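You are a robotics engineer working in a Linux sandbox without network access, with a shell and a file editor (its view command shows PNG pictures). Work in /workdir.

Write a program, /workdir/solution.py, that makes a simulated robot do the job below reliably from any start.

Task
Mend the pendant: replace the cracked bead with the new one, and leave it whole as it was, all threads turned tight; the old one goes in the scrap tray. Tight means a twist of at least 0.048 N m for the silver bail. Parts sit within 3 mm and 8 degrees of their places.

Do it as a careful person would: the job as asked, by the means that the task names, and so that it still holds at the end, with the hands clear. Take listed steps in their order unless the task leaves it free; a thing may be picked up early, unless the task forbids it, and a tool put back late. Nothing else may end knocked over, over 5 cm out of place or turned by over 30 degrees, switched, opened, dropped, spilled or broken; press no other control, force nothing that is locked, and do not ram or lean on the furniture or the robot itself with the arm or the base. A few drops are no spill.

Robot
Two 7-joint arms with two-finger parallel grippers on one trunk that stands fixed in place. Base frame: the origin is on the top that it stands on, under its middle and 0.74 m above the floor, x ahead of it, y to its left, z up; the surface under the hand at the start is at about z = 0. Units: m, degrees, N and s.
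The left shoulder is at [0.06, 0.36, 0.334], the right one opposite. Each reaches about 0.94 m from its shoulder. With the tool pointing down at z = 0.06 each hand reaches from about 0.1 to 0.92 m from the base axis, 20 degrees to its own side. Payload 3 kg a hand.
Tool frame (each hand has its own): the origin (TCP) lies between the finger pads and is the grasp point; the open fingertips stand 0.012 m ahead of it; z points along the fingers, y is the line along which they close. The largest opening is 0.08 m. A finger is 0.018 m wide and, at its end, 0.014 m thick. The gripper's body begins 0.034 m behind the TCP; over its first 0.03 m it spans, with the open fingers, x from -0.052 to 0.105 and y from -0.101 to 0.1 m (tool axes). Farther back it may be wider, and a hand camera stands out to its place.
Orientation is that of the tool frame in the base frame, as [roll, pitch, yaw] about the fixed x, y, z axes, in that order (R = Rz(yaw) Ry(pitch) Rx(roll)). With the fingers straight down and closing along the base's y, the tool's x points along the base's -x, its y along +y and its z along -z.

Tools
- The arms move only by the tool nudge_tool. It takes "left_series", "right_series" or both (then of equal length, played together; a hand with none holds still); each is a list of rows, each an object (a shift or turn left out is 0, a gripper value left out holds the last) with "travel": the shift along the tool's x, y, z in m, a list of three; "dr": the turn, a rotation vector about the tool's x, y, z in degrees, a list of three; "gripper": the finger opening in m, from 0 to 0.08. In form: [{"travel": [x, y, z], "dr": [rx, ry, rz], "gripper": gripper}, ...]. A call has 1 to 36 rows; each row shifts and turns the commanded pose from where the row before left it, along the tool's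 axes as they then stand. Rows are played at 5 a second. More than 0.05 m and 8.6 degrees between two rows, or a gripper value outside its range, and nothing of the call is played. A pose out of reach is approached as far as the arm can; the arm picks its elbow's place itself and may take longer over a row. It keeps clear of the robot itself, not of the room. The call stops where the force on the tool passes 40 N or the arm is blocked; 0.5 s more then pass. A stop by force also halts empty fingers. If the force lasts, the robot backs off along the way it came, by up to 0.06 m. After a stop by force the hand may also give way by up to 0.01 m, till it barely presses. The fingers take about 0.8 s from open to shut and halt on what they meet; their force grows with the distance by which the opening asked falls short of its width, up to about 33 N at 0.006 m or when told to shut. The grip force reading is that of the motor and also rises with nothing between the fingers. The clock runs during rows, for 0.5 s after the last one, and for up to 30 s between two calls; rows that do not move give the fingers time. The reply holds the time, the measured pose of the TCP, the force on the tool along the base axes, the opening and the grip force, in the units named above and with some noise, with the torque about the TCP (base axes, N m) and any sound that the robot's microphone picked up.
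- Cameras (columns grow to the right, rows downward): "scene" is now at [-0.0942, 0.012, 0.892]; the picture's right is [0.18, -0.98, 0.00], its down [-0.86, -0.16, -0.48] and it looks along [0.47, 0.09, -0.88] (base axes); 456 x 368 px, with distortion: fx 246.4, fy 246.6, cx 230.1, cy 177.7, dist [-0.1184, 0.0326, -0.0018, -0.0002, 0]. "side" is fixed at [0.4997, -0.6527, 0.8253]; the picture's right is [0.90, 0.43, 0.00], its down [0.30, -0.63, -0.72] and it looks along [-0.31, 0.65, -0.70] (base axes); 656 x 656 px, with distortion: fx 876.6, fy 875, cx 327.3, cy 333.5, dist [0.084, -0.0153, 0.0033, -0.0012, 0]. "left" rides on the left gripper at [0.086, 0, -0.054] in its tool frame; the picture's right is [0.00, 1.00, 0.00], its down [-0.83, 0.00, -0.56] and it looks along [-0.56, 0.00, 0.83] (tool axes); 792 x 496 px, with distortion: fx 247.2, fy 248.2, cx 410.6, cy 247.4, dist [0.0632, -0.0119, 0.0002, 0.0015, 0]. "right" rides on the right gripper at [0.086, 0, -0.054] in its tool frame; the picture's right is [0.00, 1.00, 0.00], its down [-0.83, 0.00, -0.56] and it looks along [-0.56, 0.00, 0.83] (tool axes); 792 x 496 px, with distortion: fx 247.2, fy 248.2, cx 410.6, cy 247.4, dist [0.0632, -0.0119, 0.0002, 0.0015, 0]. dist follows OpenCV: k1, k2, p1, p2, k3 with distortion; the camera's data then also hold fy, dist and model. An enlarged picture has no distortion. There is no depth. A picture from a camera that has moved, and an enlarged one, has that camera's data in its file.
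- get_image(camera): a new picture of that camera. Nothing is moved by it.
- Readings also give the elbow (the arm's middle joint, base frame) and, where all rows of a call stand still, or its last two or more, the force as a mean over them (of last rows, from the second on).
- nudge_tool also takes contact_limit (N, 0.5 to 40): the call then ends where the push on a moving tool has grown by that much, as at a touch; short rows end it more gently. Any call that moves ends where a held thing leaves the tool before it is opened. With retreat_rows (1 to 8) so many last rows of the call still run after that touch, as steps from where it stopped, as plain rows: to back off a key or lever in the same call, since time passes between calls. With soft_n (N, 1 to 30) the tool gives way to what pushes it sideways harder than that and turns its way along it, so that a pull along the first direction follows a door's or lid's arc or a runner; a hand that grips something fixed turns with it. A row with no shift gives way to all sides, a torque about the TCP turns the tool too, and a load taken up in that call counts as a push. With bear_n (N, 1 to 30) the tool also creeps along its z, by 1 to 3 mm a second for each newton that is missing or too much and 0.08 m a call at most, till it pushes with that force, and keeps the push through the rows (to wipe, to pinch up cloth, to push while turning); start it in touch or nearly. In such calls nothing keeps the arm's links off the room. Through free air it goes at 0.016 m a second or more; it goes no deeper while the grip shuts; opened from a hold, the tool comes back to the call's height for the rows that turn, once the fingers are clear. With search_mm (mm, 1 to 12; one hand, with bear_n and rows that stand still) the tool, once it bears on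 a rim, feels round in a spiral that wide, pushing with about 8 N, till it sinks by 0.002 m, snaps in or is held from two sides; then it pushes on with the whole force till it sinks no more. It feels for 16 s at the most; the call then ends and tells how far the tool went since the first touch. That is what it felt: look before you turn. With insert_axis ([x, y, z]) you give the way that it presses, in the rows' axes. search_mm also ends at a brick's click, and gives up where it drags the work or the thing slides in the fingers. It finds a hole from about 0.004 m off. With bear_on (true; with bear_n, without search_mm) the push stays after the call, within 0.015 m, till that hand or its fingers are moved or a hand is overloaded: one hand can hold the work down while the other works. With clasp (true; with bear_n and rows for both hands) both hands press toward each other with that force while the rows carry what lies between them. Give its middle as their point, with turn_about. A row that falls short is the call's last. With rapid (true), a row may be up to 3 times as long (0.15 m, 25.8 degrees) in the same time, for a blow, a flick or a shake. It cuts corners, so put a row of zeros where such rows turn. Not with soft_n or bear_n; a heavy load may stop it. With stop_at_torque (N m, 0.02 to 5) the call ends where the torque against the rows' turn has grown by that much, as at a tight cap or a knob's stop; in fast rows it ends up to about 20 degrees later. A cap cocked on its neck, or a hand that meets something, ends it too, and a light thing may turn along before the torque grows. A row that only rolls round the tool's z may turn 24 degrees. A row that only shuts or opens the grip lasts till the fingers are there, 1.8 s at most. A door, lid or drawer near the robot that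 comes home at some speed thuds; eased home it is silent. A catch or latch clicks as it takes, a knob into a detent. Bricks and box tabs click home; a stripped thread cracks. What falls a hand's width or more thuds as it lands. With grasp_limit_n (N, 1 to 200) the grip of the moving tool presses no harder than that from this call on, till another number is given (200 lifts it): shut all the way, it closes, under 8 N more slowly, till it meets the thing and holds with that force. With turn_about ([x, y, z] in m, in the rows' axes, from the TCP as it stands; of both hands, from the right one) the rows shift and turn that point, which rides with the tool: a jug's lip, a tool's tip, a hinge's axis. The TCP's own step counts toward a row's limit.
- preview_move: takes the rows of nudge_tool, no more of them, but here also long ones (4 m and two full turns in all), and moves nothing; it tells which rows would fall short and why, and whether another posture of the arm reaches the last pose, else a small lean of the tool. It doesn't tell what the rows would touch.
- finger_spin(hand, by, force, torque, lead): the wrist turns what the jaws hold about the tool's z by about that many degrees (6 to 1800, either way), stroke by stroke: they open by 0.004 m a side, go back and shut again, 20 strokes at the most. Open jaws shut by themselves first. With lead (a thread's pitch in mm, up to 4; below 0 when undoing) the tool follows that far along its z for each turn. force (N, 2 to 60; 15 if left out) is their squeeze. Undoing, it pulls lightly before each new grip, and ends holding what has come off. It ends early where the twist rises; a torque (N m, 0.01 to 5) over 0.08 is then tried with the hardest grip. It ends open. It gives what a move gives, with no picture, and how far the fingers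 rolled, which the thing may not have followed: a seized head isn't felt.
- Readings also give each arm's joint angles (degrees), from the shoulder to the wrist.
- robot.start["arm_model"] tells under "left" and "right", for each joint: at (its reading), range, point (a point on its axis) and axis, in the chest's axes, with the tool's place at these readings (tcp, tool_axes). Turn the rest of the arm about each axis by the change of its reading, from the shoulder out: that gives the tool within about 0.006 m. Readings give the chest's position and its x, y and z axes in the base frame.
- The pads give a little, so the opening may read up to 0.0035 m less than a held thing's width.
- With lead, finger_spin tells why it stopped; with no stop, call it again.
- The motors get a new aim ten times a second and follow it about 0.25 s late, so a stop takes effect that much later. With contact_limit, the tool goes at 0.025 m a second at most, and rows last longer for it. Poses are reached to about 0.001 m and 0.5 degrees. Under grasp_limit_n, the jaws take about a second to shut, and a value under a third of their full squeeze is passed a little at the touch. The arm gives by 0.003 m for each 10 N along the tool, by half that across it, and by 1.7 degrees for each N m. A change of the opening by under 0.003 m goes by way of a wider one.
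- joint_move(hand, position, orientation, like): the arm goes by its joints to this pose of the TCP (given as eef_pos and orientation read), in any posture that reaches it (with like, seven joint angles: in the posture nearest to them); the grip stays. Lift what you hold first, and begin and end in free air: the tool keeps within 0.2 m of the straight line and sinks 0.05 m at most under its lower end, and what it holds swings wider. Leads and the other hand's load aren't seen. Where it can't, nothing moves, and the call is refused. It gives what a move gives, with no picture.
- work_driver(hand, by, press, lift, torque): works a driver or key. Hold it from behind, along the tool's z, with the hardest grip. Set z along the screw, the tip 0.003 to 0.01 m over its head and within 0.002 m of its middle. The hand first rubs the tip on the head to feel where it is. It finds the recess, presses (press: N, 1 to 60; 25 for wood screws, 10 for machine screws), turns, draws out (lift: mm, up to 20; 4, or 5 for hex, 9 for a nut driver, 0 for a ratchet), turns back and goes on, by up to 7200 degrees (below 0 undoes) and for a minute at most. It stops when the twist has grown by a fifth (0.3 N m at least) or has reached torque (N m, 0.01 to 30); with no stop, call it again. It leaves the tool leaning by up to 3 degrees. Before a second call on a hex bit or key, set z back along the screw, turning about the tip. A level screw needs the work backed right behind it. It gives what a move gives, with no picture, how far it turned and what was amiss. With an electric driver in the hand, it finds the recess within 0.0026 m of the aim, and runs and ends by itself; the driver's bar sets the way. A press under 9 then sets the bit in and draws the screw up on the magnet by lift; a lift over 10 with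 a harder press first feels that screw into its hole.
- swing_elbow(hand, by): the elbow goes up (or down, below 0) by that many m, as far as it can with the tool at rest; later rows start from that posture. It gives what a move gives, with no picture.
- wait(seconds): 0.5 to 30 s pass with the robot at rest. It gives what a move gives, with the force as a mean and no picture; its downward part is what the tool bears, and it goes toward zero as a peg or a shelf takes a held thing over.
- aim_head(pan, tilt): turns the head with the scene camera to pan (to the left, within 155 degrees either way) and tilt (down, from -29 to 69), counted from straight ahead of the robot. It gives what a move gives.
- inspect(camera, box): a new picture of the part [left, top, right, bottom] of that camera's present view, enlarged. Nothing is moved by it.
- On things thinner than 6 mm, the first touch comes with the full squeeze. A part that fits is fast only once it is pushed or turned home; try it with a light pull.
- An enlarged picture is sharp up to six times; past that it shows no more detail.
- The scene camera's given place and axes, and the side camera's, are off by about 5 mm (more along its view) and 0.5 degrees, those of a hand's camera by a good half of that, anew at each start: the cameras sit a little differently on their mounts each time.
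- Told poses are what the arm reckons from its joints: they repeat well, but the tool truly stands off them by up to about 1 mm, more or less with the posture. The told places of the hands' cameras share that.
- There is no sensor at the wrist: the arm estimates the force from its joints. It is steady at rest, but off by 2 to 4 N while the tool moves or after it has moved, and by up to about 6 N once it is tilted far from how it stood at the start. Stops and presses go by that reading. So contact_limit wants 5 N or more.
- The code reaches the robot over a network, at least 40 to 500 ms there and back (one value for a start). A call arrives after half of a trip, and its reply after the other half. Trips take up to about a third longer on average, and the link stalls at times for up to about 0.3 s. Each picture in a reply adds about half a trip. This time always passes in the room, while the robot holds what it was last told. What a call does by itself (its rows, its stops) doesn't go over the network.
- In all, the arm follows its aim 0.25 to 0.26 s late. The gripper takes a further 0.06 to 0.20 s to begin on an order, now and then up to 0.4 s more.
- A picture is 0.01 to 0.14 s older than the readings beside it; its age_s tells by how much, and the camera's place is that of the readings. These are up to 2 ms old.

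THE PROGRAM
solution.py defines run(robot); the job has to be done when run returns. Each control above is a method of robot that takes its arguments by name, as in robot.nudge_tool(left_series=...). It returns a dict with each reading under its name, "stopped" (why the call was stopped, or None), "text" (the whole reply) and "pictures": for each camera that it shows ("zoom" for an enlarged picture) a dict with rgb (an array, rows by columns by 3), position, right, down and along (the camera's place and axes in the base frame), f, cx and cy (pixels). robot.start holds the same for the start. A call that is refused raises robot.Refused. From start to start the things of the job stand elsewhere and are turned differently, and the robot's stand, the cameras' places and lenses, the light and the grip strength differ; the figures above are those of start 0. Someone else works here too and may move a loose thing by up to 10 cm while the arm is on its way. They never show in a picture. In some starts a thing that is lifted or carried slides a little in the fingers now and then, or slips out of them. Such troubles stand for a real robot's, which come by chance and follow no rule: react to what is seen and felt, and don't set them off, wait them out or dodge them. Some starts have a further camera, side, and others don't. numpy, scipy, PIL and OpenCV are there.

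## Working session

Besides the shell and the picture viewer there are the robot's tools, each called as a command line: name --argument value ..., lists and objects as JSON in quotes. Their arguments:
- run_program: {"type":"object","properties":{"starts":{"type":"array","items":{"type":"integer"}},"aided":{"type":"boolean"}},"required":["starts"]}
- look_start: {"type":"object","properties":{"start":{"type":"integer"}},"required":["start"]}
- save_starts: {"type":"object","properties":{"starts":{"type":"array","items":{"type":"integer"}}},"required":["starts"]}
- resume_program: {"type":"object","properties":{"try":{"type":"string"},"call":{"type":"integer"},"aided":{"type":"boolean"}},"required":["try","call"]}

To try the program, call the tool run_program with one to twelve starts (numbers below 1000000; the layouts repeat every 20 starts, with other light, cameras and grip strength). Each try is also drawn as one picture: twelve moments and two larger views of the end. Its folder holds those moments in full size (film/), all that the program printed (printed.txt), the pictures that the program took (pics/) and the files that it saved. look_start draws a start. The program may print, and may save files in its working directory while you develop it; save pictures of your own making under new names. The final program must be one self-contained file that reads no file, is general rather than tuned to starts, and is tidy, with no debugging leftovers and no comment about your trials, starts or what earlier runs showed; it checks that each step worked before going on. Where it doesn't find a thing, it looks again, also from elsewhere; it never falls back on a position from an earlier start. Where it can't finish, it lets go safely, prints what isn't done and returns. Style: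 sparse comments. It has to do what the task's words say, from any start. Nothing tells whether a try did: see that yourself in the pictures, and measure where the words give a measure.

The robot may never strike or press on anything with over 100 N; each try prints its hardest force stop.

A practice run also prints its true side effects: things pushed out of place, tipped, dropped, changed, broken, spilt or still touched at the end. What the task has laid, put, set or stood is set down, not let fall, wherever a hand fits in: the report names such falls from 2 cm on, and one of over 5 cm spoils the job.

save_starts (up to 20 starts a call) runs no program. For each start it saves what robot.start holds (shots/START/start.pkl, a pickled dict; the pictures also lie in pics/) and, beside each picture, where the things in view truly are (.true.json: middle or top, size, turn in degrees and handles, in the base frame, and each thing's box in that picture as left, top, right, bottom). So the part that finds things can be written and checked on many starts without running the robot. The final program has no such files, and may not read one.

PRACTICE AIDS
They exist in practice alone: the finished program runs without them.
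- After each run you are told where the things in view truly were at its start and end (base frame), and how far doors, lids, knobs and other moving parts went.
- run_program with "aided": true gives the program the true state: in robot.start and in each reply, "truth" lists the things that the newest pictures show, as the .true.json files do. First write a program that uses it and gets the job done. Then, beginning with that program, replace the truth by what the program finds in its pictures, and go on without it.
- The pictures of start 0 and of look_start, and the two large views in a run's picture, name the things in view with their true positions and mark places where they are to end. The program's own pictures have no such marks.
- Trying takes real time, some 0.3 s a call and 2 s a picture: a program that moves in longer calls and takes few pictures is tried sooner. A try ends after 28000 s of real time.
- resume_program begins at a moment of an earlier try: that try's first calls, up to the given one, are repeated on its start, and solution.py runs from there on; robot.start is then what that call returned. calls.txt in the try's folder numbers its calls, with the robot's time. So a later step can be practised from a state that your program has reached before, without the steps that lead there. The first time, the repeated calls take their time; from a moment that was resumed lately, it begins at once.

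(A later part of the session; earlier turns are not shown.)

View /workdir/dev/scenes.png

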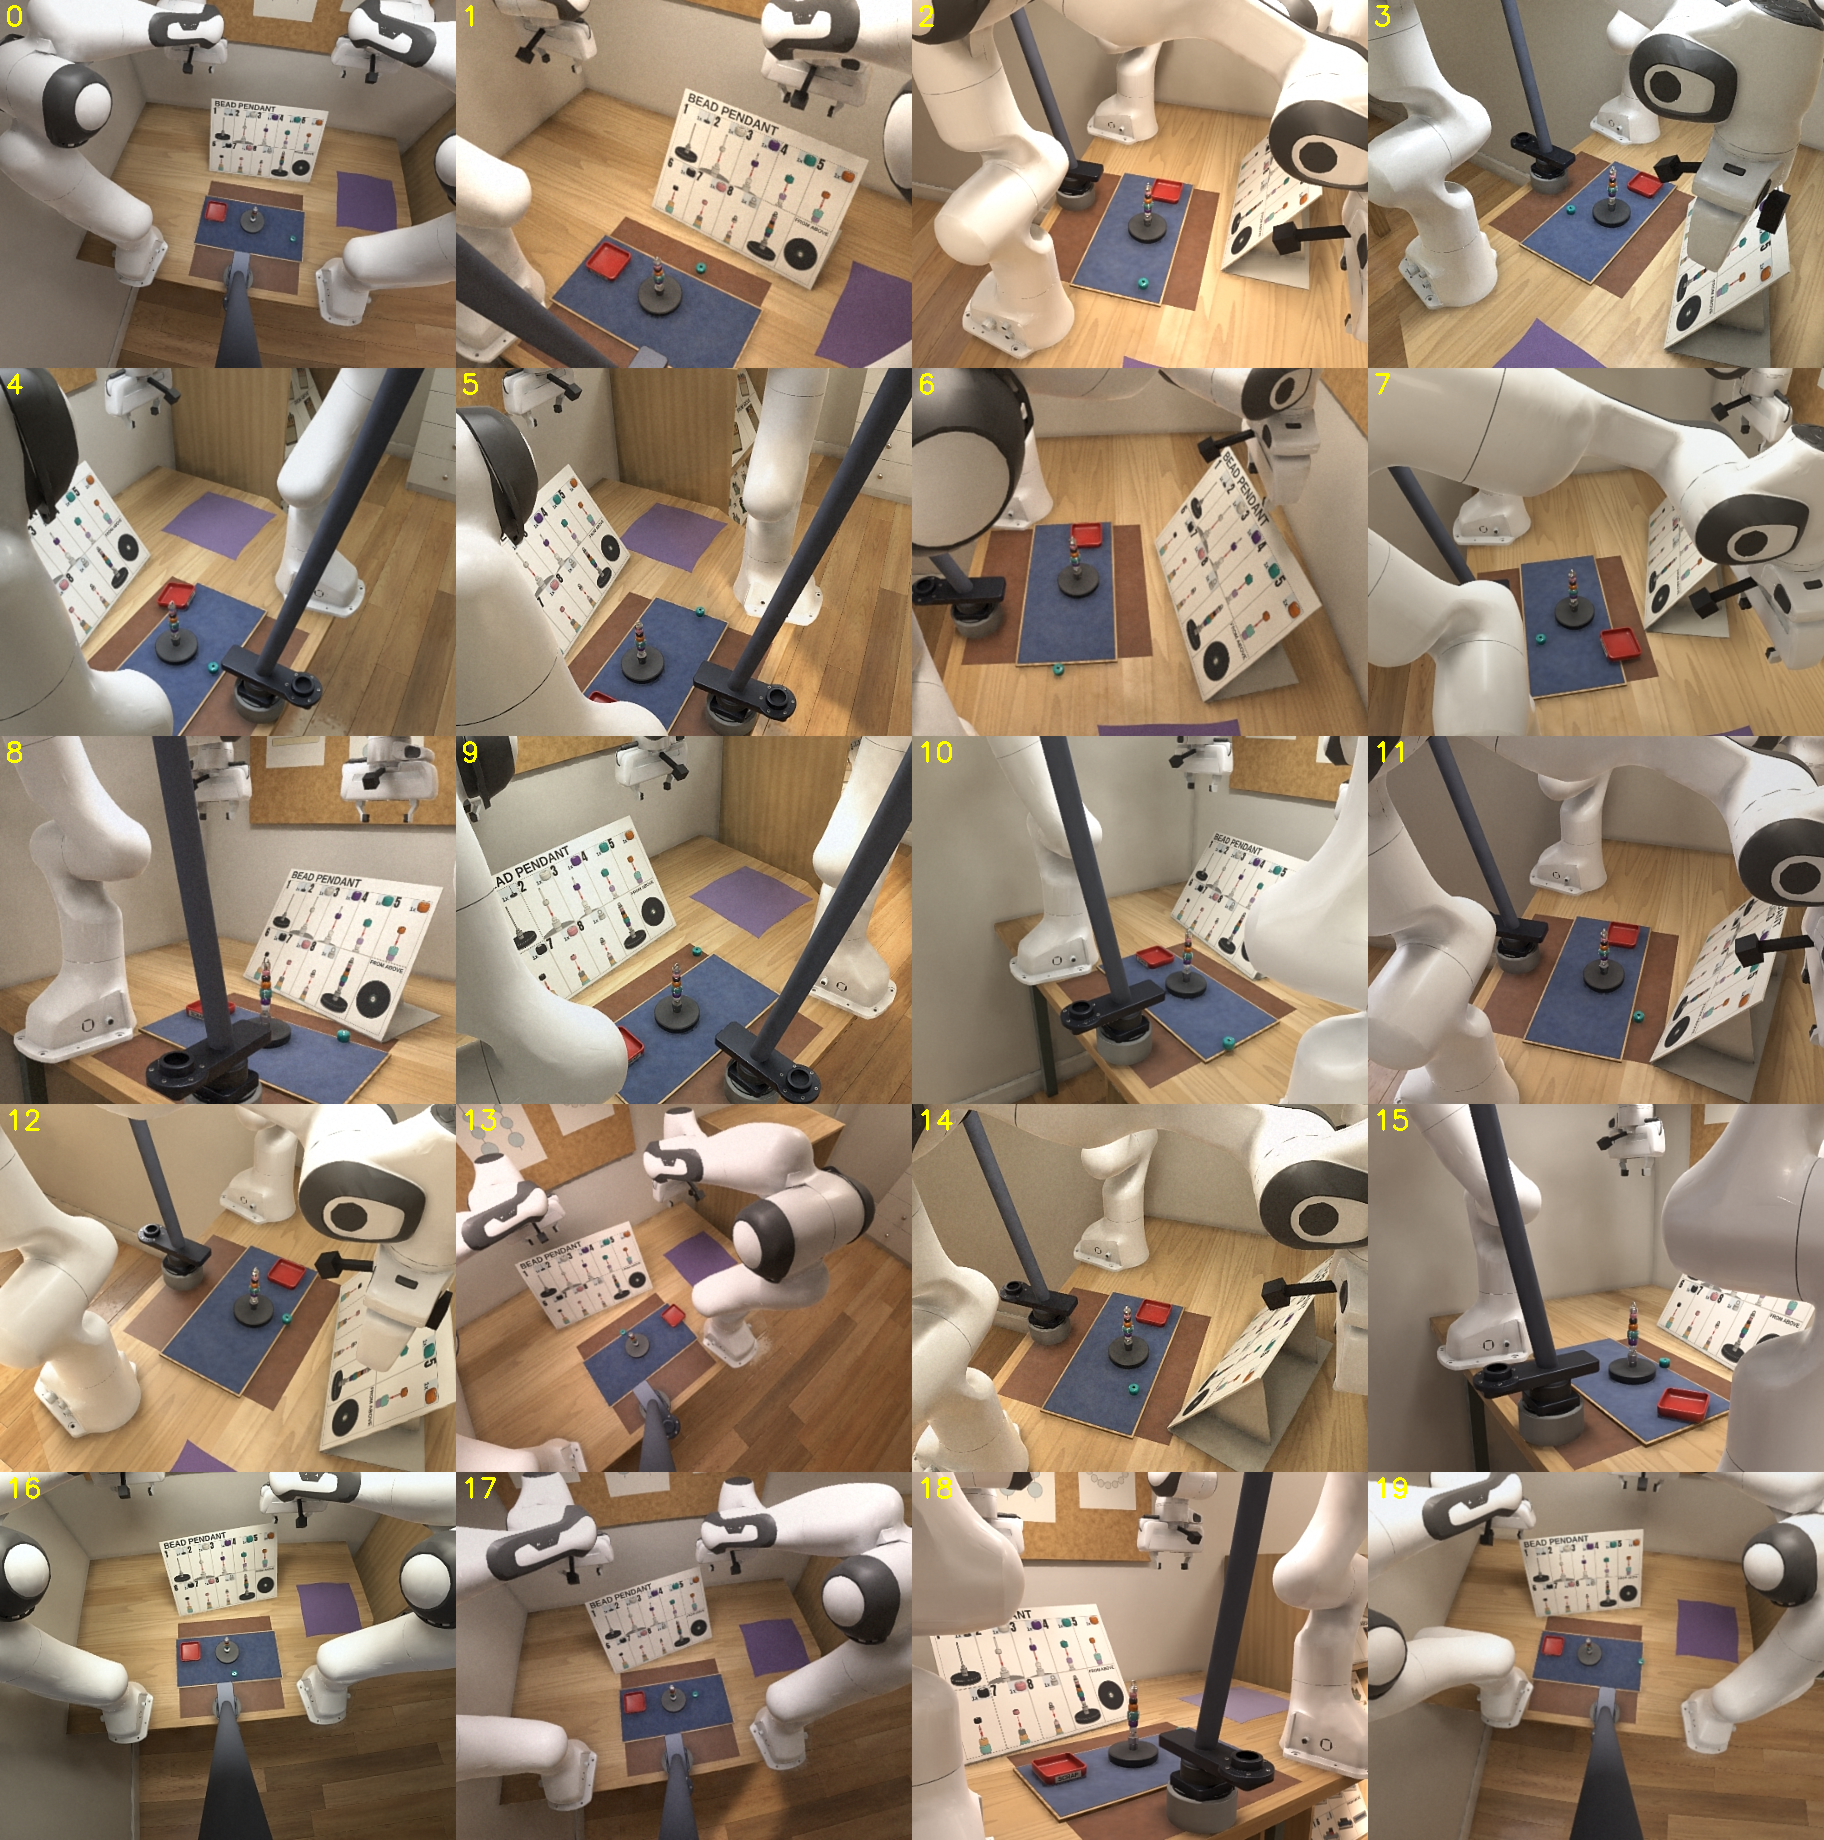

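View /workdir/dev/sides.png

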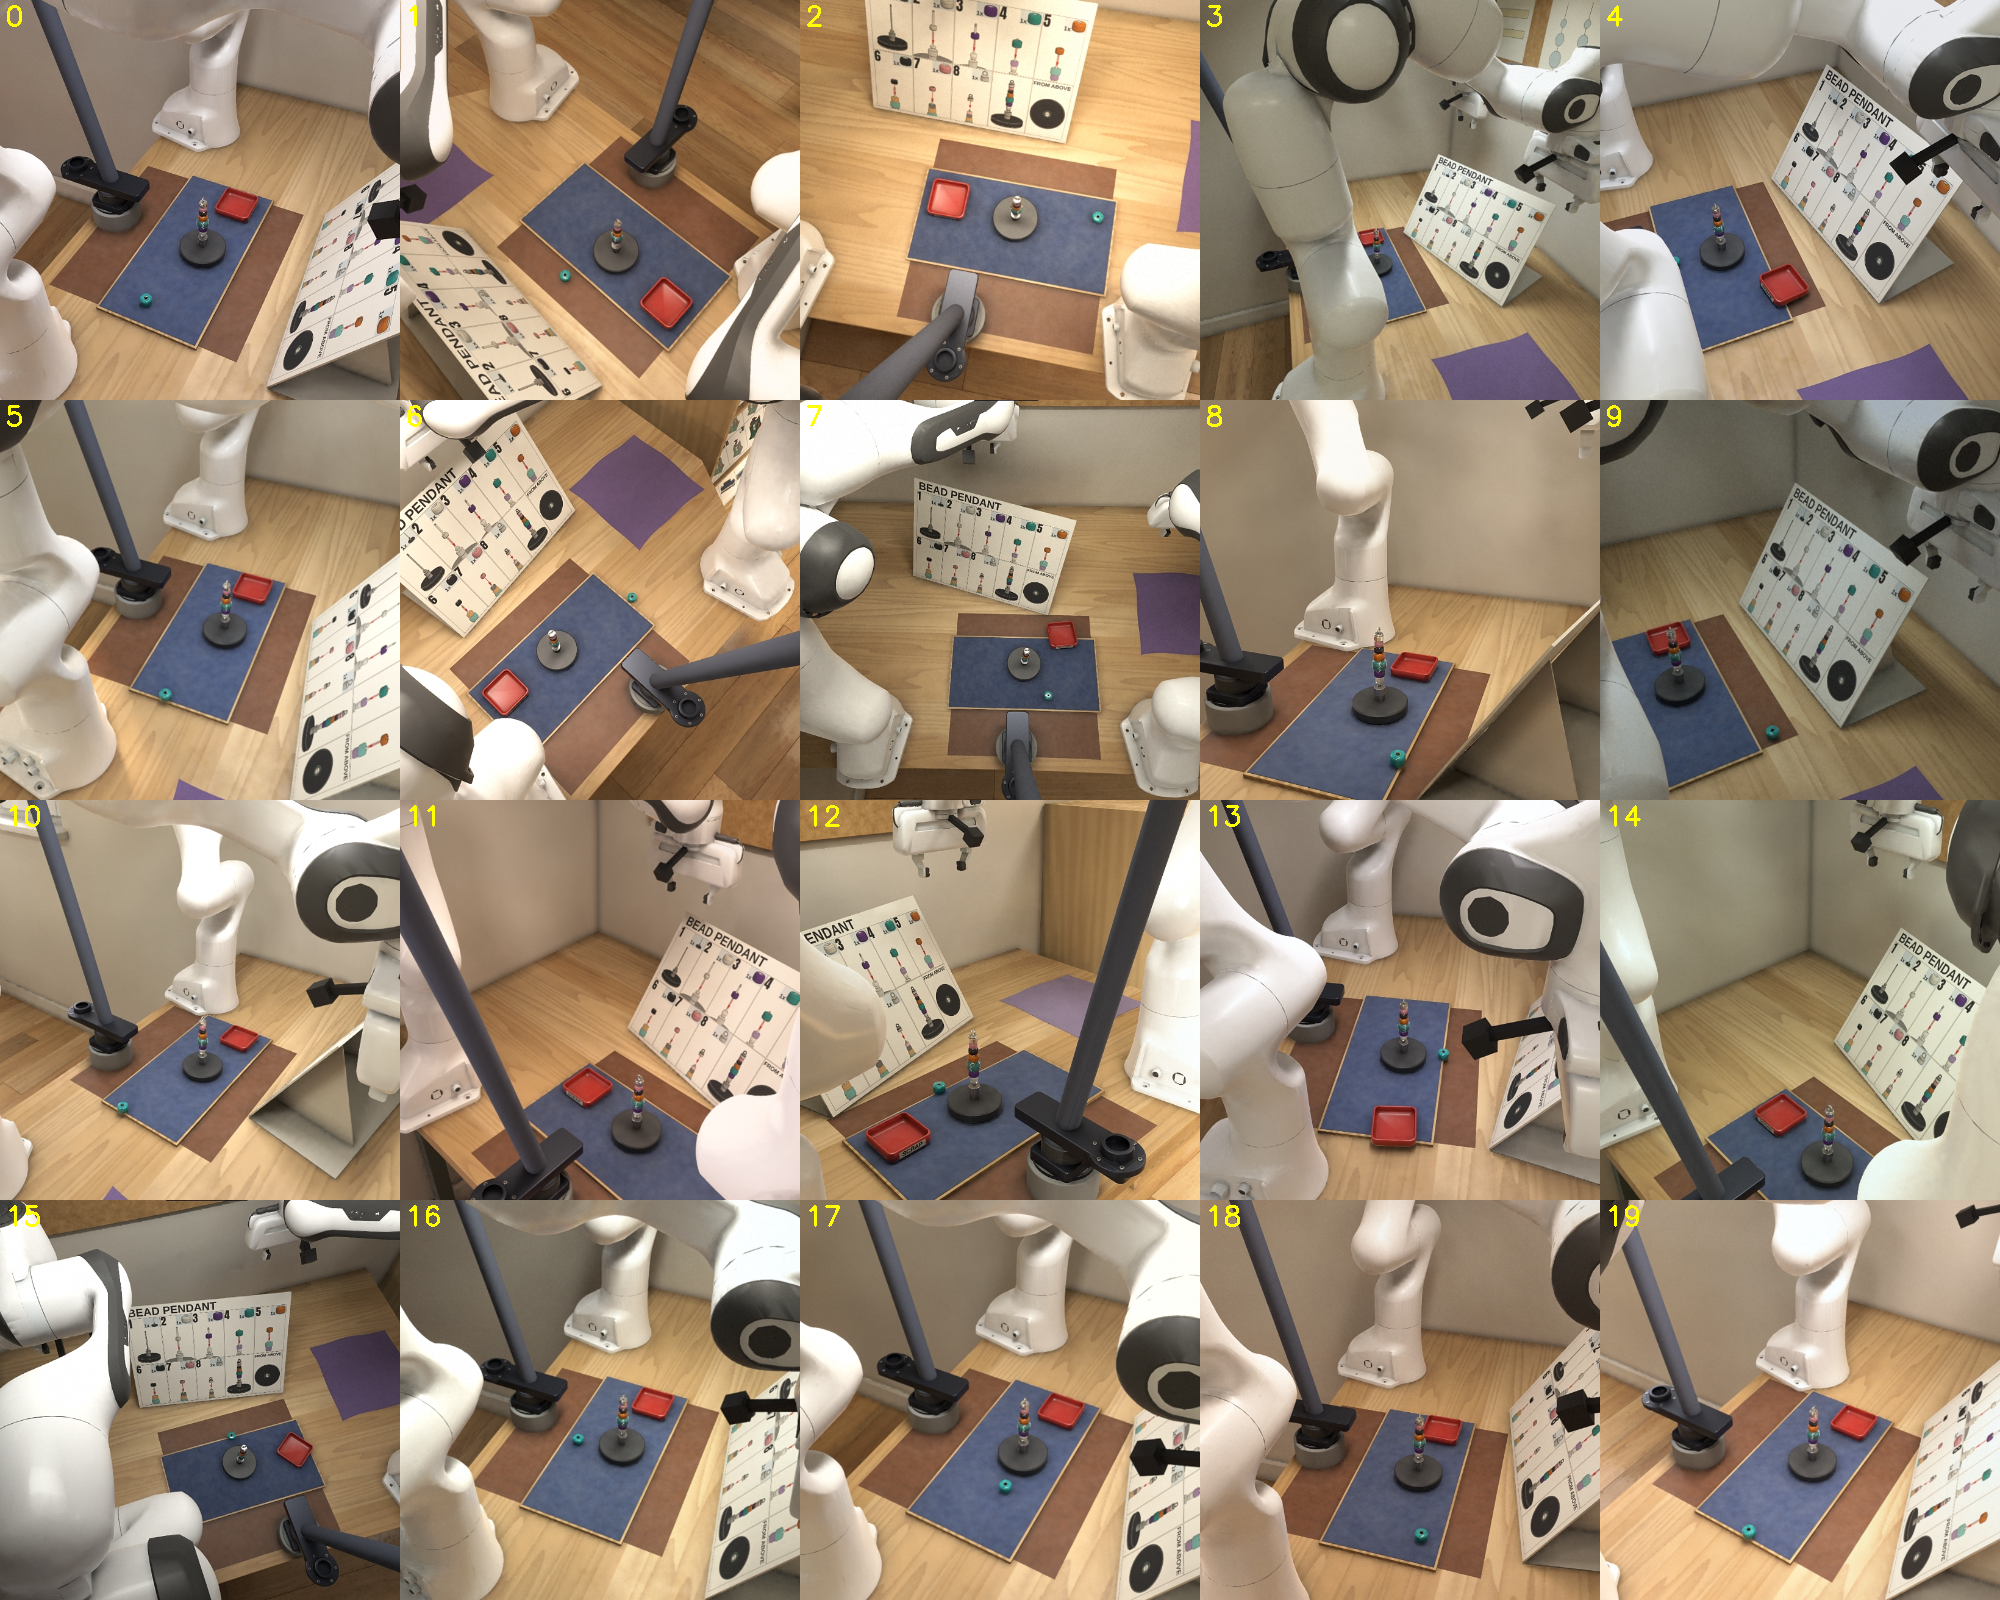

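```bash
cd /workdir; cat > dev/lib.py <<'EOF'
import numpy as np, cv2, pickle
from scipy.spatial.transform import Rotation as Rot

def down(yaw):
    return Rot.from_euler('z', yaw, degrees=True).as_matrix() @ np.diag([-1., 1., -1.])

class Arm:
    def __init__(s, robot, side):
        s.robot, s.side, s.last = robot, side, robot.start
    def get(s, k): return np.array(s.last[f'{s.side}_{k}'], float)
    @property
    def pos(s): return s.get('eef_pos')
    @property
    def rot(s): return Rot.from_euler('xyz', s.get('orientation'), degrees=True).as_matrix()
    def play(s, rows, **kw):
        for i in range(0, len(rows), 36):
            s.last = s.robot.nudge_tool(**{f'{s.side}_series': rows[i:i+36]}, **kw)
            if s.last['stopped']:
                print('STOPPED', s.last['stopped']); break
        return s.last
    def go(s, p, R=None, step=0.04, grip=None, **kw):
        p0, R0 = s.pos, s.rot
        R = R0 if R is None else R
        p = np.array(p, float)
        rv = Rot.from_matrix(R0.T @ R).as_rotvec()
        n = max(1, int(np.ceil(max(np.linalg.norm(p-p0)/step, np.degrees(np.linalg.norm(rv))/8))))
        rows = []
        for i in range(n):
            Ri = R0 @ Rot.from_rotvec(rv*i/n).as_matrix()
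            row = {'travel': (Ri.T @ (p-p0)/n).tolist(), 'dr': np.degrees(rv/n).tolist()}
            if grip is not None: row['gripper'] = grip
            rows.append(row)
        return s.play(rows, **kw)
    def show(s, tag=''):
        print(tag, s.last['time'], s.pos, s.get('orientation'), 'F', s.get('contact_force'), 'T', s.get('ft_torque'), 'w', s.get('width'), s.get('grip_force'), 'q', s.get('joint angles'))

def project(pic, P):
    d = np.atleast_2d(P) - pic['position']
    z = d @ pic['along']; x = d @ pic['right']/z; y = d @ pic['down']/z
    if pic.get('dist') is not None:
        k1,k2,p1,p2,k3 = pic['dist']; r2 = x*x+y*y
        g = 1+k1*r2+k2*r2**2+k3*r2**3
        x, y = x*g+2*p1*x*y+p2*(r2+2*x*x), y*g+p1*(r2+2*y*y)+2*p2*x*y
    return np.c_[pic['f']*x+pic['cx'], pic.get('fy', pic['f'])*y+pic['cy']]

def zoom(robot, cam, pic, P, half):
    u, v = project(pic, np.array(P, float))[0]
    r = robot.inspect(camera=cam, box=[int(u-half), int(v-half), int(u+half), int(v+half)])
    return r['pictures']['zoom']
EOF
cat dev/lib.py > solution.py; cat >> solution.py <<'EOF'

def run(robot):
    a = Arm(robot, 'right')
    st = robot.start['pictures']
    z = zoom(robot, 'side', st['side'], [0.21,-0.02,0.1], 55)
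    print({k:(v if k!='rgb' else v.shape) for k,v in z.items()})
    r = robot.inspect(camera='scene', box=[205,95,335,185])
    print(r['text'])
    r = a.go([0.5,-0.27,0.42], down(0))
    print(r['text'], list(r['pictures']))
    a.go([0.26,-0.05,0.34], down(0)); a.show()
    r = robot.get_image(camera='right'); print(r['text'])
    p = r['pictures']['right']
    zoom(robot, 'right', p, [0.47,0.08,0.13], 130)
    zoom(robot, 'right', p, [0.47,-0.12,0.13], 130)
    a.go([0.21,-0.02,0.18], down(0)); a.show()
    p = robot.get_image(camera='right')['pictures']['right']
    z = zoom(robot, 'right', p, [0.21,-0.02,0.145], 40)
    print({k:(v if k!='rgb' else v.shape) for k,v in z.items()})
    zoom(robot, 'right', p, [0.21,-0.02,0.11], 80)
    robot.get_image(camera='side')
    robot.get_image(camera='scene')
EOF
```

```text
(no output)
```

run_program --starts '[0]' --aided true

```text
start 0: the program ran to its end; ended at 7 s after 13 calls; force stops 0; side effects: none; picture: runs/002_start0/film.png
truly, at the start (base frame, m): white bead middle [0.21, -0.02, 0.065], turned -90.0 degrees; purple bead middle [0.21, -0.02, 0.076], turned -90.0 degrees; new bead middle [0.169, -0.175, 0.016], turned 171.0 degrees; amber bead middle [0.21, -0.02, 0.105], turned -90.0 degrees; black bead middle [0.21, -0.02, 0.117], turned -90.0 degrees; pink bead middle [0.21, -0.02, 0.128], turned -90.0 degrees; silver bail middle [0.21, -0.02, 0.145], turned -90.0 degrees; cracked bead middle [0.21, -0.02, 0.091], turned -90.0 degrees; scrap tray top [0.225, 0.12, 0.012], turned 90.0 degrees; pendant leaflet middle [0.507, -0.018, 0.133], turned -88.0 degrees
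truly, at the end (base frame, m): white bead middle [0.21, -0.02, 0.065], turned -90.0 degrees; purple bead middle [0.21, -0.02, 0.076], turned -90.0 degrees; new bead middle [0.169, -0.175, 0.016], turned 171.0 degrees; amber bead middle [0.21, -0.02, 0.105], turned -90.0 degrees; black bead middle [0.21, -0.02, 0.117], turned -90.0 degrees; pink bead middle [0.21, -0.02, 0.128], turned -90.0 degrees; silver bail middle [0.21, -0.02, 0.145], turned -90.0 degrees; cracked bead middle [0.21, -0.02, 0.091], turned -90.0 degrees; scrap tray top [0.225, 0.12, 0.012], turned 90.0 degrees; pendant vice middle [0.21, -0.02, 0.074], turned -90.0 degrees; blue work board middle [0.19, -0.02, 0.004], turned -90.0 degrees; scrap tray middle [0.225, 0.12, 0.017], turned -90.0 degrees; pendant leaflet middle [0.507, -0.018, 0.133], turned -88.0 degrees
{'position': array([ 0.4997, -0.6527,  0.8253]), 'right': array([0.9046, 0.4264, 0.    ]), 'down': array([ 0.2977, -0.6317, -0.7158]), 'along': array([-0.3052,  0.6474, -0.6983]), 'f': 5222.1, 'cx': 287.9, 'cy': 158.4, 'age_s': 0.024, 'rgb': (656, 656, 3)}
3.41 times; it has an f, cx and cy of its own
time: 1.6
left_eef_pos: [0.5949, 0.246, 0.3569]
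left_orientation: [-180.0, 0.0, 179.9]
left_contact_force: [0.6, -1.4, 0.3]
left_ft_torque: [0.16, 0.1, 0.02]
left_width: 0.08
left_grip_force: 0.0
left_joint angles: [7.7, -1.2, 4.3, 116.2, 0.1, 64.9, 11.9]
left_elbow: [0.134, 0.344, 0.6522]
right_eef_pos: [0.4999, -0.2701, 0.4197]
right_orientation: [-180.0, 0.1, 180.0]
right_contact_force: [-1.0, 1.3, -0.6]
right_ft_torque: [0.03, -0.13, -0.03]
right_width: 0.08
right_grip_force: 0.1
right_joint angles: [6.1, -20.1, 4.8, 126.9, 1.7, 73.1, 10.1]
right_elbow: [0.0281, -0.356, 0.6592]
right joints allow a turn about the tool's z of: [160.0, -230.0]
chest position: [-0.0003, -0.0001, 0.3339]
chest axes: [[1.0, -0.0001, 0.0], [0.0001, 1.0, 0.0], [0.0, 0.0, 1.0]]
head pan, tilt: [10.3, 61.3] []
 4.2 [ 0.2593 -0.0493  0.341 ] [-1.799e+02  1.000e-01  1.800e+02] F [-0.6  0.  -0.5] T [ 0.13 -0.19 -0.07] w 0.08 0.0 q [ 23.9 -37.5  30.1 148.1  19.3  66.7  40.7]
taken
 6.1 [ 0.2099 -0.02    0.1801] [180.   -0.3 179.8] F [1.1 2.3 0.6] T [-0.16  0.04  0.16] w 0.08 0.0 q [ 24.6 -19.4  45.7 159.7  23.9  36.6  49.2]
{'position': array([ 0.1235, -0.0209,  0.2352]), 'right': array([0.0024, 1.    , 0.0032]), 'down': array([ 0.8286, -0.0037,  0.5598]), 'along': array([ 0.5598,  0.0013, -0.8286]), 'f': 1555.5, 'cx': 387.4, 'cy': -16.2, 'age_s': 0.043, 'rgb': (498, 792, 3)}
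```

```bash
cd /workdir; ls -R runs/002_start0; cat runs/002_start0/calls.txt
```

```text
runs/002_start0:
calls.txt
film
film.png
pics
printed.txt
solution.py

runs/002_start0/film:
00_0s.png
01_0s.png
02_6s.png
03_6s.png
04_6s.png
05_6s.png
06_7s.png
07_7s.png
08_7s.png
09_7s.png
10_7s.png
11_7s.png

runs/002_start0/pics:
000_left.json
000_left.png
000_right.json
000_right.png
000_scene.json
000_scene.png
000_side.json
000_side.png
001_zoom.json
001_zoom.png
002_zoom.json
002_zoom.png
005_right.json
005_right.png
006_zoom.json
006_zoom.png
007_zoom.json
007_zoom.png
010_right.json
010_right.png
011_zoom.json
011_zoom.png
012_zoom.json
012_zoom.png
013_side.json
013_side.png
014_scene.json
014_scene.png
1 0.1 s inspect
2 0.2 s inspect
3 1.6 s nudge_tool
4 4.2 s nudge_tool
5 4.3 s get_image
6 4.4 s inspect
7 4.5 s inspect
8 6.1 s nudge_tool
9 6.2 s get_image
10 6.3 s inspect
11 6.5 s inspect
12 6.6 s get_image
13 6.7 s get_image
```

View /workdir/runs/002_start0/film.png

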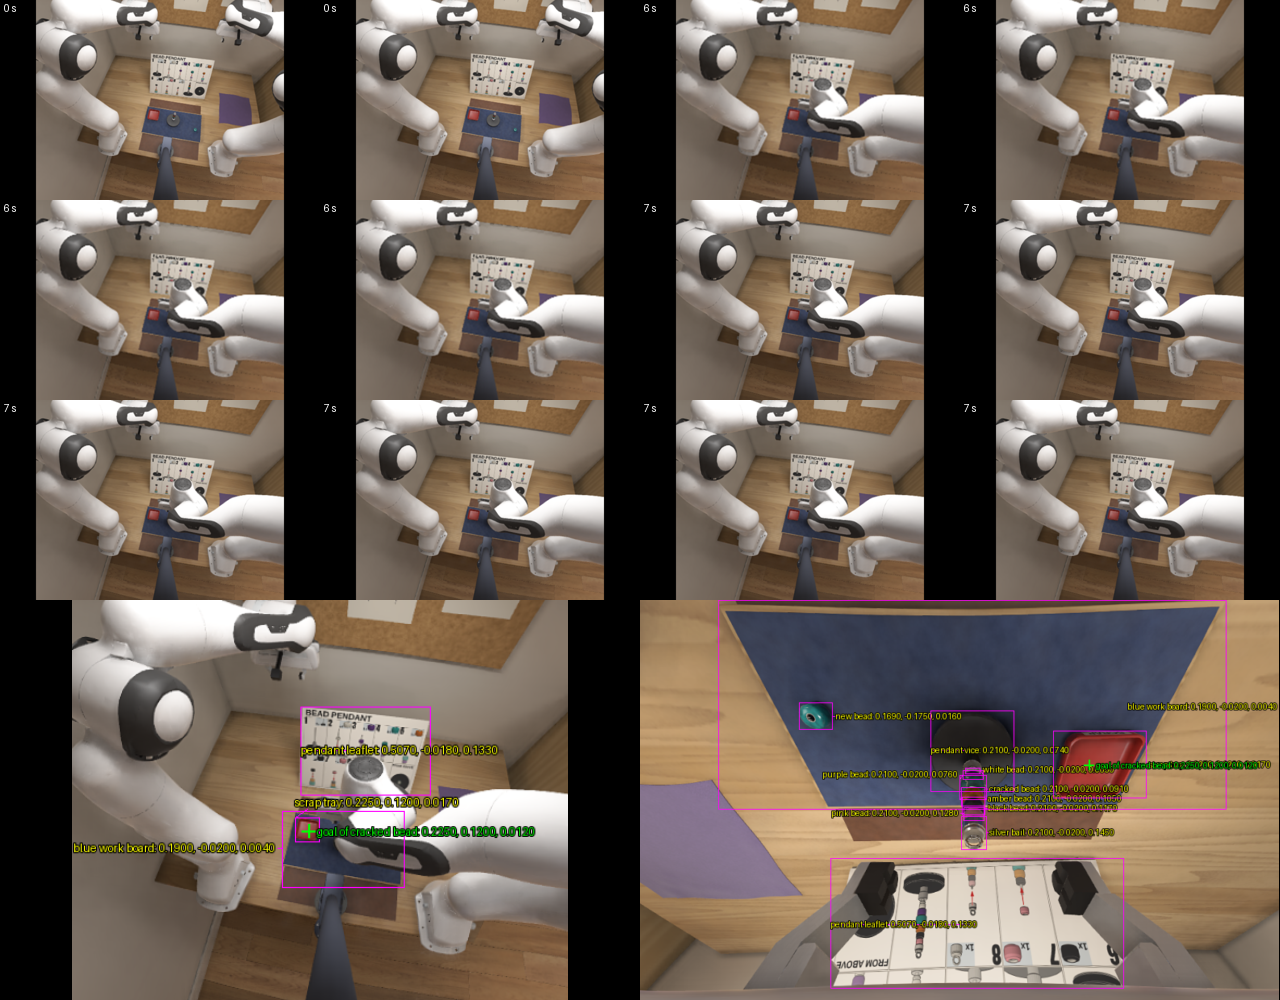

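```bash
cd /workdir; python3 -c "
import cv2,numpy as np
d='runs/002_start0/pics/'
f=lambda n:cv2.imread(d+n+'.png')[::-1,::-1]
print([f(n).shape for n in ['006_zoom','007_zoom','011_zoom','012_zoom']])
g=lambda n:cv2.resize(f(n),(792,496))
cv2.imwrite('dev/a.png',np.vstack([np.hstack([g('006_zoom'),g('007_zoom')]),np.hstack([g('011_zoom'),g('012_zoom')]),np.hstack([g('005_right'),g('010_right')])]))
"
```

```text
[(498, 792, 3), (498, 792, 3), (498, 792, 3), (498, 792, 3)]
```

View /workdir/dev/a.png

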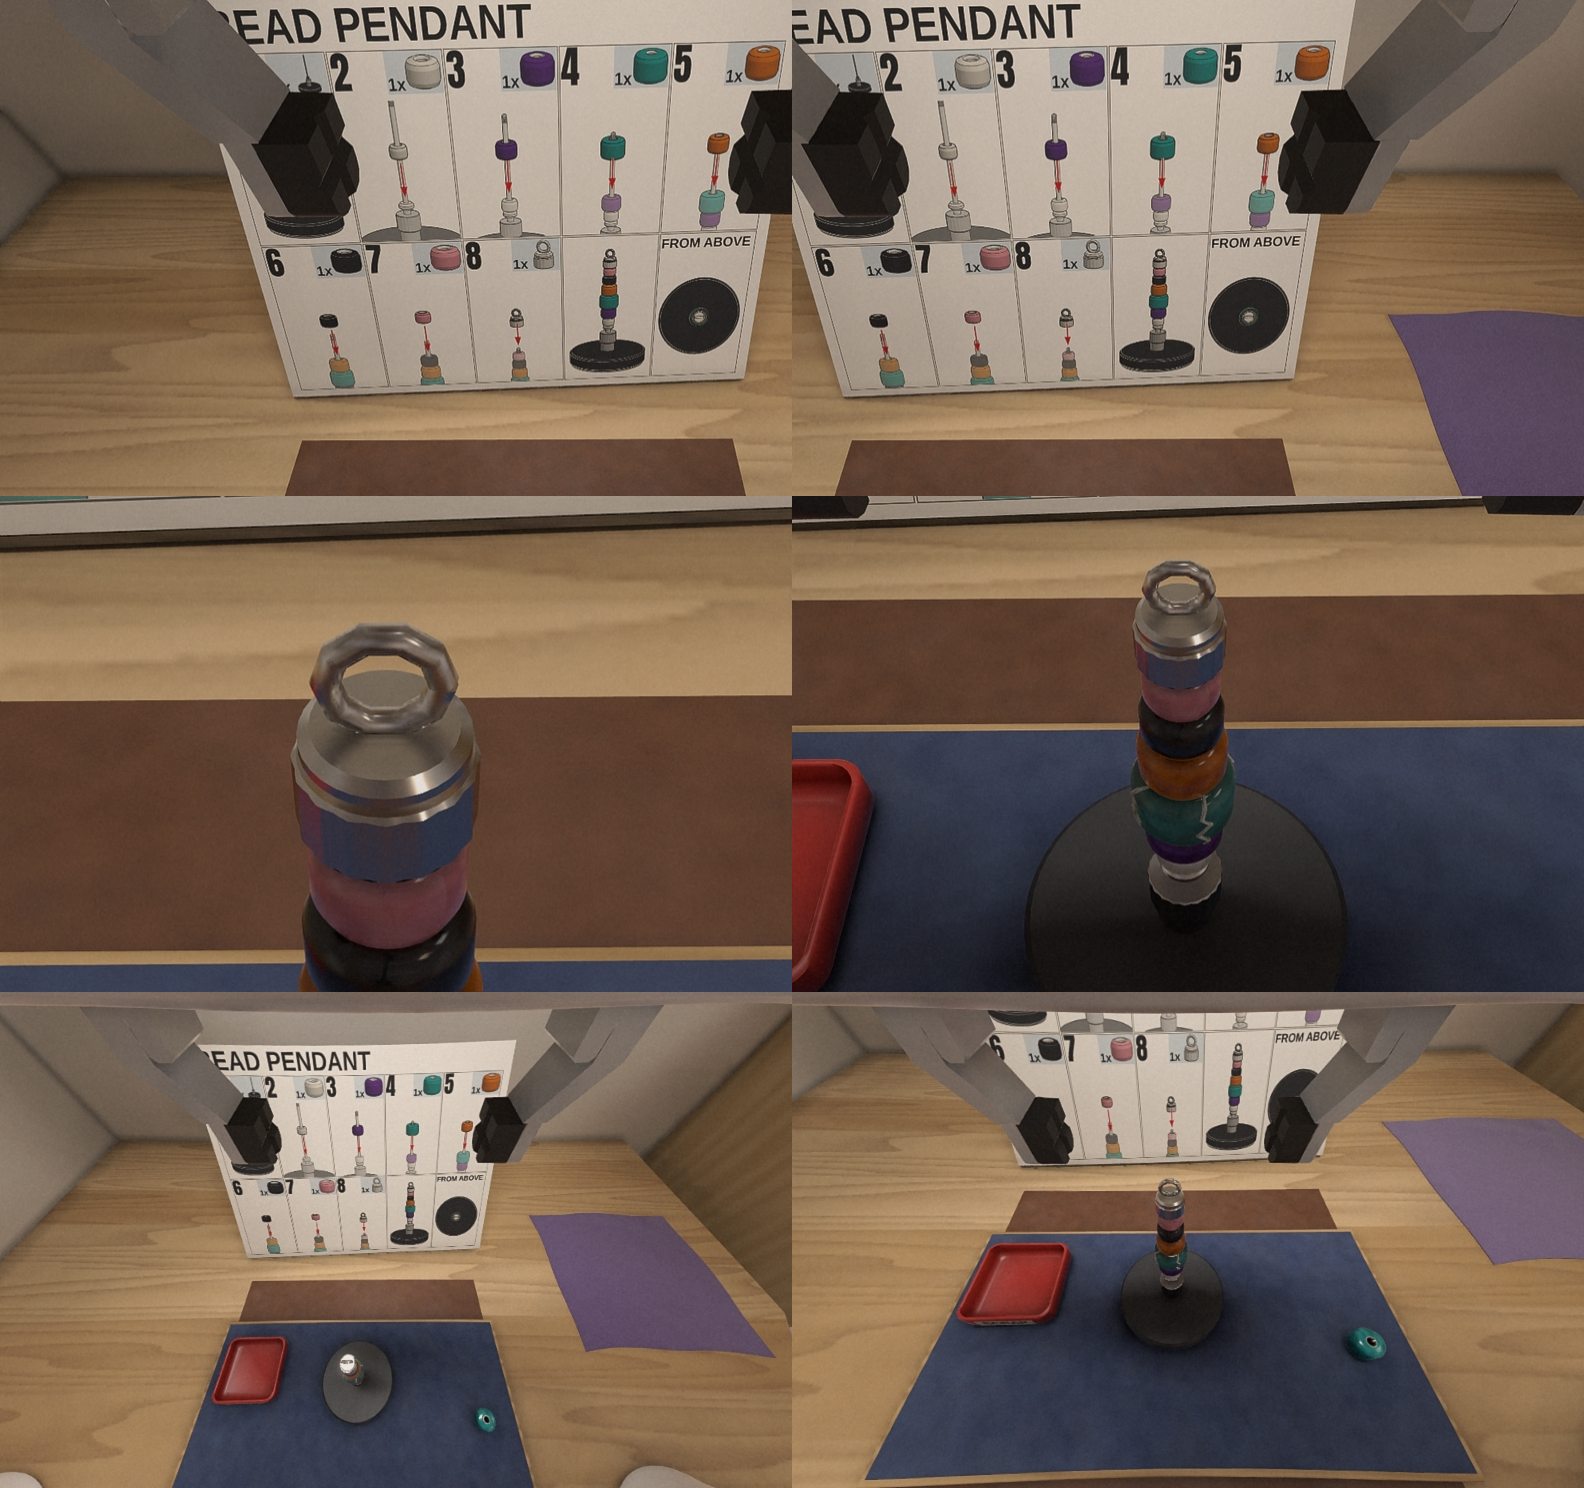

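View /workdir/runs/002_start0/pics/001_zoom.png

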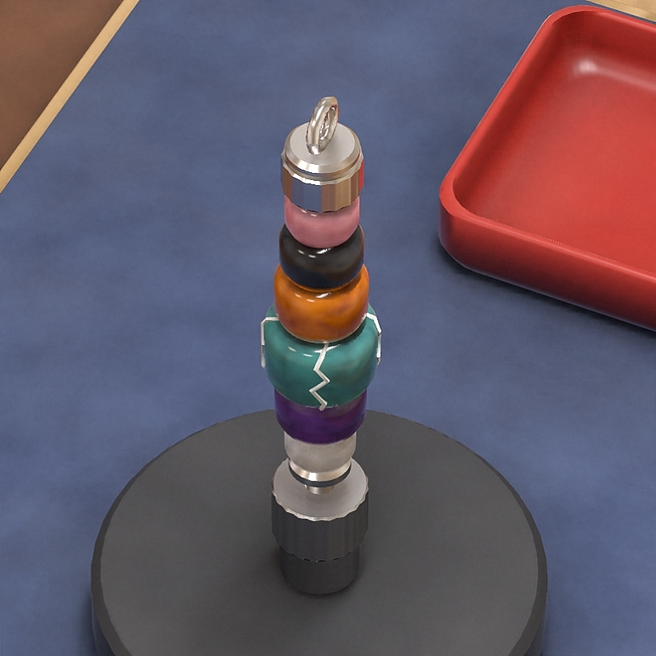

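View /workdir/runs/002_start0/pics/013_side.png

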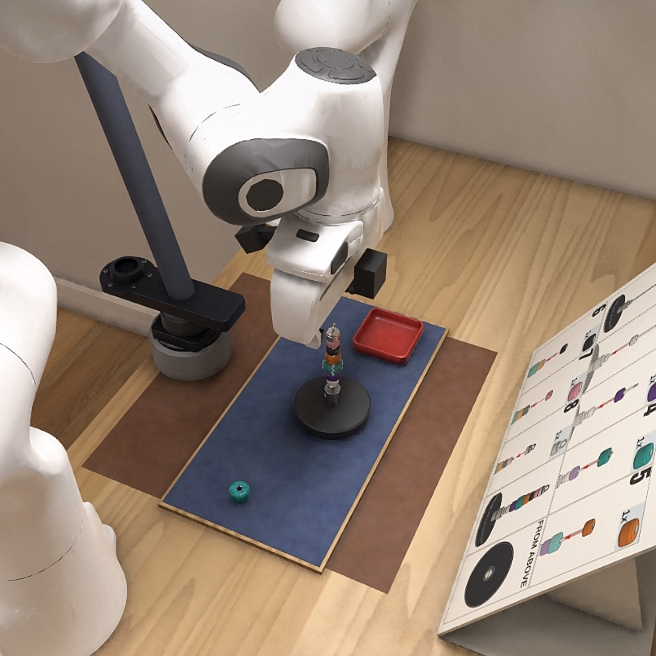

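```bash
cd /workdir; cat dev/lib.py > solution.py; cat >> solution.py <<'EOF'

def run(robot):
    a = Arm(robot, 'right')
    side = robot.start['pictures']['side']
    a.go([0.5,-0.27,0.42], down(0))
    a.go([0.30,-0.27,0.36], down(0))
    # look at the fingers square on from the side camera
    P = np.array([0.33,-0.30,0.36])
    v = P - side['position']; v /= np.linalg.norm(v)
    y = np.cross([0,0,1], v); y /= np.linalg.norm(y)
    x = -v
    R = np.c_[x, np.cross(np.cross(x,y),x), np.cross(x,y)]
    if R[2,2] > 0: R = R @ np.diag([1,-1,-1])
    R = R @ np.diag([-1,-1,1])
    print(R)
    a.go(P, R, grip=0.016); a.show()
    a.play([{}]*3)
    robot.get_image(camera='side')
    zoom(robot, 'side', side, a.pos, 55)
    p = robot.get_image(camera='right')['pictures']['right']
    zoom(robot, 'right', p, a.pos, 42)
    a.go(P, R @ Rot.from_euler('z', 50, degrees=True).as_matrix(), grip=0.06); a.show()
    zoom(robot, 'side', side, a.pos, 75)
    a.go([0.25,-0.1,0.30], down(0), grip=0.0); a.show()
    zoom(robot, 'right', robot.get_image(camera='right')['pictures']['right'], a.pos, 42)
    a.go([0.21,-0.02,0.19], down(0), grip=0.03); a.show()
    a.go([0.21,-0.02,0.144], down(0), step=0.015); a.show()
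    p = robot.get_image(camera='right')['pictures']['right']
    zoom(robot, 'right', p, a.pos, 42)
    r = a.last = robot.finger_spin(hand='right', by=-360, force=15, lead=-0.7); print(r['text'])
    zoom(robot, 'right', p, a.pos, 42)
    print([t for t in robot.get_image(camera='right')['truth'] if 'bail' in t['name'] or 'vice' in t['name'] or 'board' in t['name']])
    r = a.last = robot.finger_spin(hand='right', by=-1800, force=15, lead=-0.7); print(r['text'])
    zoom(robot, 'right', p, a.pos, 42)
    print([t for t in robot.get_image(camera='right')['truth'] if 'bail' in t['name']])
EOF
```

```text
(no output)
```

run_program --starts '[0]' --aided true

```text
start 0: the program ran to its end; ended at 116 s after 23 calls; force stops 0; side effects: none; picture: runs/003_start0/film.png
truly, at the start (base frame, m): white bead middle [0.21, -0.02, 0.065], turned -90.0 degrees; purple bead middle [0.21, -0.02, 0.076], turned -90.0 degrees; new bead middle [0.169, -0.175, 0.016], turned 171.0 degrees; amber bead middle [0.21, -0.02, 0.105], turned -90.0 degrees; black bead middle [0.21, -0.02, 0.117], turned -90.0 degrees; pink bead middle [0.21, -0.02, 0.128], turned -90.0 degrees; silver bail middle [0.21, -0.02, 0.145], turned -90.0 degrees; cracked bead middle [0.21, -0.02, 0.091], turned -90.0 degrees; scrap tray top [0.225, 0.12, 0.012], turned 90.0 degrees; pendant leaflet middle [0.507, -0.018, 0.133], turned -88.0 degrees
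truly, at the end (base frame, m): white bead middle [0.21, -0.02, 0.065], turned -90.0 degrees; purple bead middle [0.21, -0.02, 0.076], turned -90.0 degrees; new bead middle [0.169, -0.175, 0.016], turned 171.0 degrees; amber bead middle [0.21, -0.02, 0.105], turned -90.0 degrees; black bead middle [0.21, -0.02, 0.117], turned -90.0 degrees; pink bead middle [0.21, -0.02, 0.128], turned -90.0 degrees; silver bail middle [0.21, -0.02, 0.148], turned 142.0 degrees; cracked bead middle [0.21, -0.02, 0.091], turned -90.0 degrees; scrap tray top [0.225, 0.12, 0.012], turned 90.0 degrees; pendant vice middle [0.21, -0.02, 0.074], turned -90.0 degrees; blue work board middle [0.19, -0.02, 0.004], turned -90.0 degrees; scrap tray middle [0.225, 0.12, 0.017], turned -90.0 degrees; pendant leaflet middle [0.507, -0.018, 0.133], turned -88.0 degrees
.07 -0.2   0.05] w 0.03 0.0 q [ 20.6 -22.9  49.8 158.8  27.5  40.4  46.3]
 17.7 [ 0.2099 -0.0199  0.1443] [ 1.798e+02  1.000e-01 -1.800e+02] F [-0.1  0.7  0.6] T [ 0.07 -0.05  0.08] w 0.03 0.0 q [ 15.3 -12.8  55.8 160.7  22.8  28.2  50.1]
time: 42.5
left_eef_pos: [0.5949, 0.2461, 0.3569]
left_orientation: [-180.0, 0.0, 180.0]
left_contact_force: [0.1, -1.3, -0.6]
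left_mean force: [0.1, -1.29, -0.69]
left_ft_torque: [0.04, 0.18, 0.12]
left_width: 0.08
left_grip_force: 0.0
left_joint angles: [7.7, -1.2, 4.3, 116.2, 0.1, 64.9, 11.9]
left_elbow: [0.134, 0.344, 0.6522]
right_eef_pos: [0.2103, -0.0201, 0.1447]
right_orientation: [-179.5, -0.1, -0.3]
right_contact_force: [-0.8, 1.5, -0.6]
right_mean force: [-0.63, 1.47, -0.51]
right_ft_torque: [-0.12, -0.08, -0.08]
right_width: 0.0239
right_grip_force: 0.1
right_joint angles: [44.6, -8.7, 23.2, 161.6, 7.9, 26.1, -119.1]
right_elbow: [0.057, -0.318, 0.6579]
chest position: [-0.0002, -0.0001, 0.3339]
chest axes: [[1.0, 0.0, 0.0], [0.0, 1.0, 0.0], [0.0, 0.0, 1.0]]
head pan, tilt: [10.3, 61.3]
fingers rolled: -360.0
strokes: 3
[{'name': 'silver bail', 'centre': [0.21, -0.02, 0.146], 'size': [0.015, 0.014, 0.023], 'yaw': -108.0, 'tilt': 0, 'foot_top_z': [0.135, 0.157]}, {'name': 'pendant vice', 'centre': [0.21, -0.02, 0.074], 'size': [0.092, 0.092, 0.132], 'yaw': -90.0, 'tilt': 0, 'foot_top_z': [0.008, 0.14]}, {'name': 'blue work board', 'centre': [0.19, -0.02, 0.004], 'size': [0.4, 0.2, 0.008], 'yaw': -90.0, 'tilt': 0, 'foot_top_z': [0.0, 0.008]}]
time: 116.1
left_eef_pos: [0.5949, 0.2462, 0.3569]
left_orientation: [-180.0, 0.0, 180.0]
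left_contact_force: [1.3, -1.5, -0.1]
left_mean force: [1.35, -1.56, -0.16]
left_ft_torque: [0.02, 0.15, 0.1]
left_width: 0.08
left_grip_force: 0.1
left_joint angles: [7.6, -1.2, 4.3, 116.2, 0.1, 64.9, 11.9]
left_elbow: [0.134, 0.344, 0.6522]
right_eef_pos: [0.2098, -0.0205, 0.1465]
right_orientation: [-179.7, -0.6, 69.7]
right_contact_force: [-0.1, 1.7, -0.7]
right_mean force: [-0.21, 1.62, -0.52]
right_ft_torque: [-0.06, -0.02, 0.01]
right_width: 0.023
right_grip_force: 0.0
right_joint angles: [58.6, -8.6, 8.1, 161.9, 3.6, 26.1, -186.2]
right_elbow: [0.0671, -0.3249, 0.6592]
chest position: [-0.0002, -0.0001, 0.3339]
chest axes: [[1.0, 0.0, 0.0], [0.0, 1.0, 0.0], [0.0, 0.0, 1.0]]
head pan, tilt: [10.3, 61.3]
fingers rolled: -970.0
strokes: 6
[{'name': 'silver bail', 'centre': [0.21, -0.02, 0.148], 'size': [0.015, 0.014, 0.023], 'yaw': 142.0, 'tilt': 0, 'foot_top_z': [0.137, 0.159]}]
```

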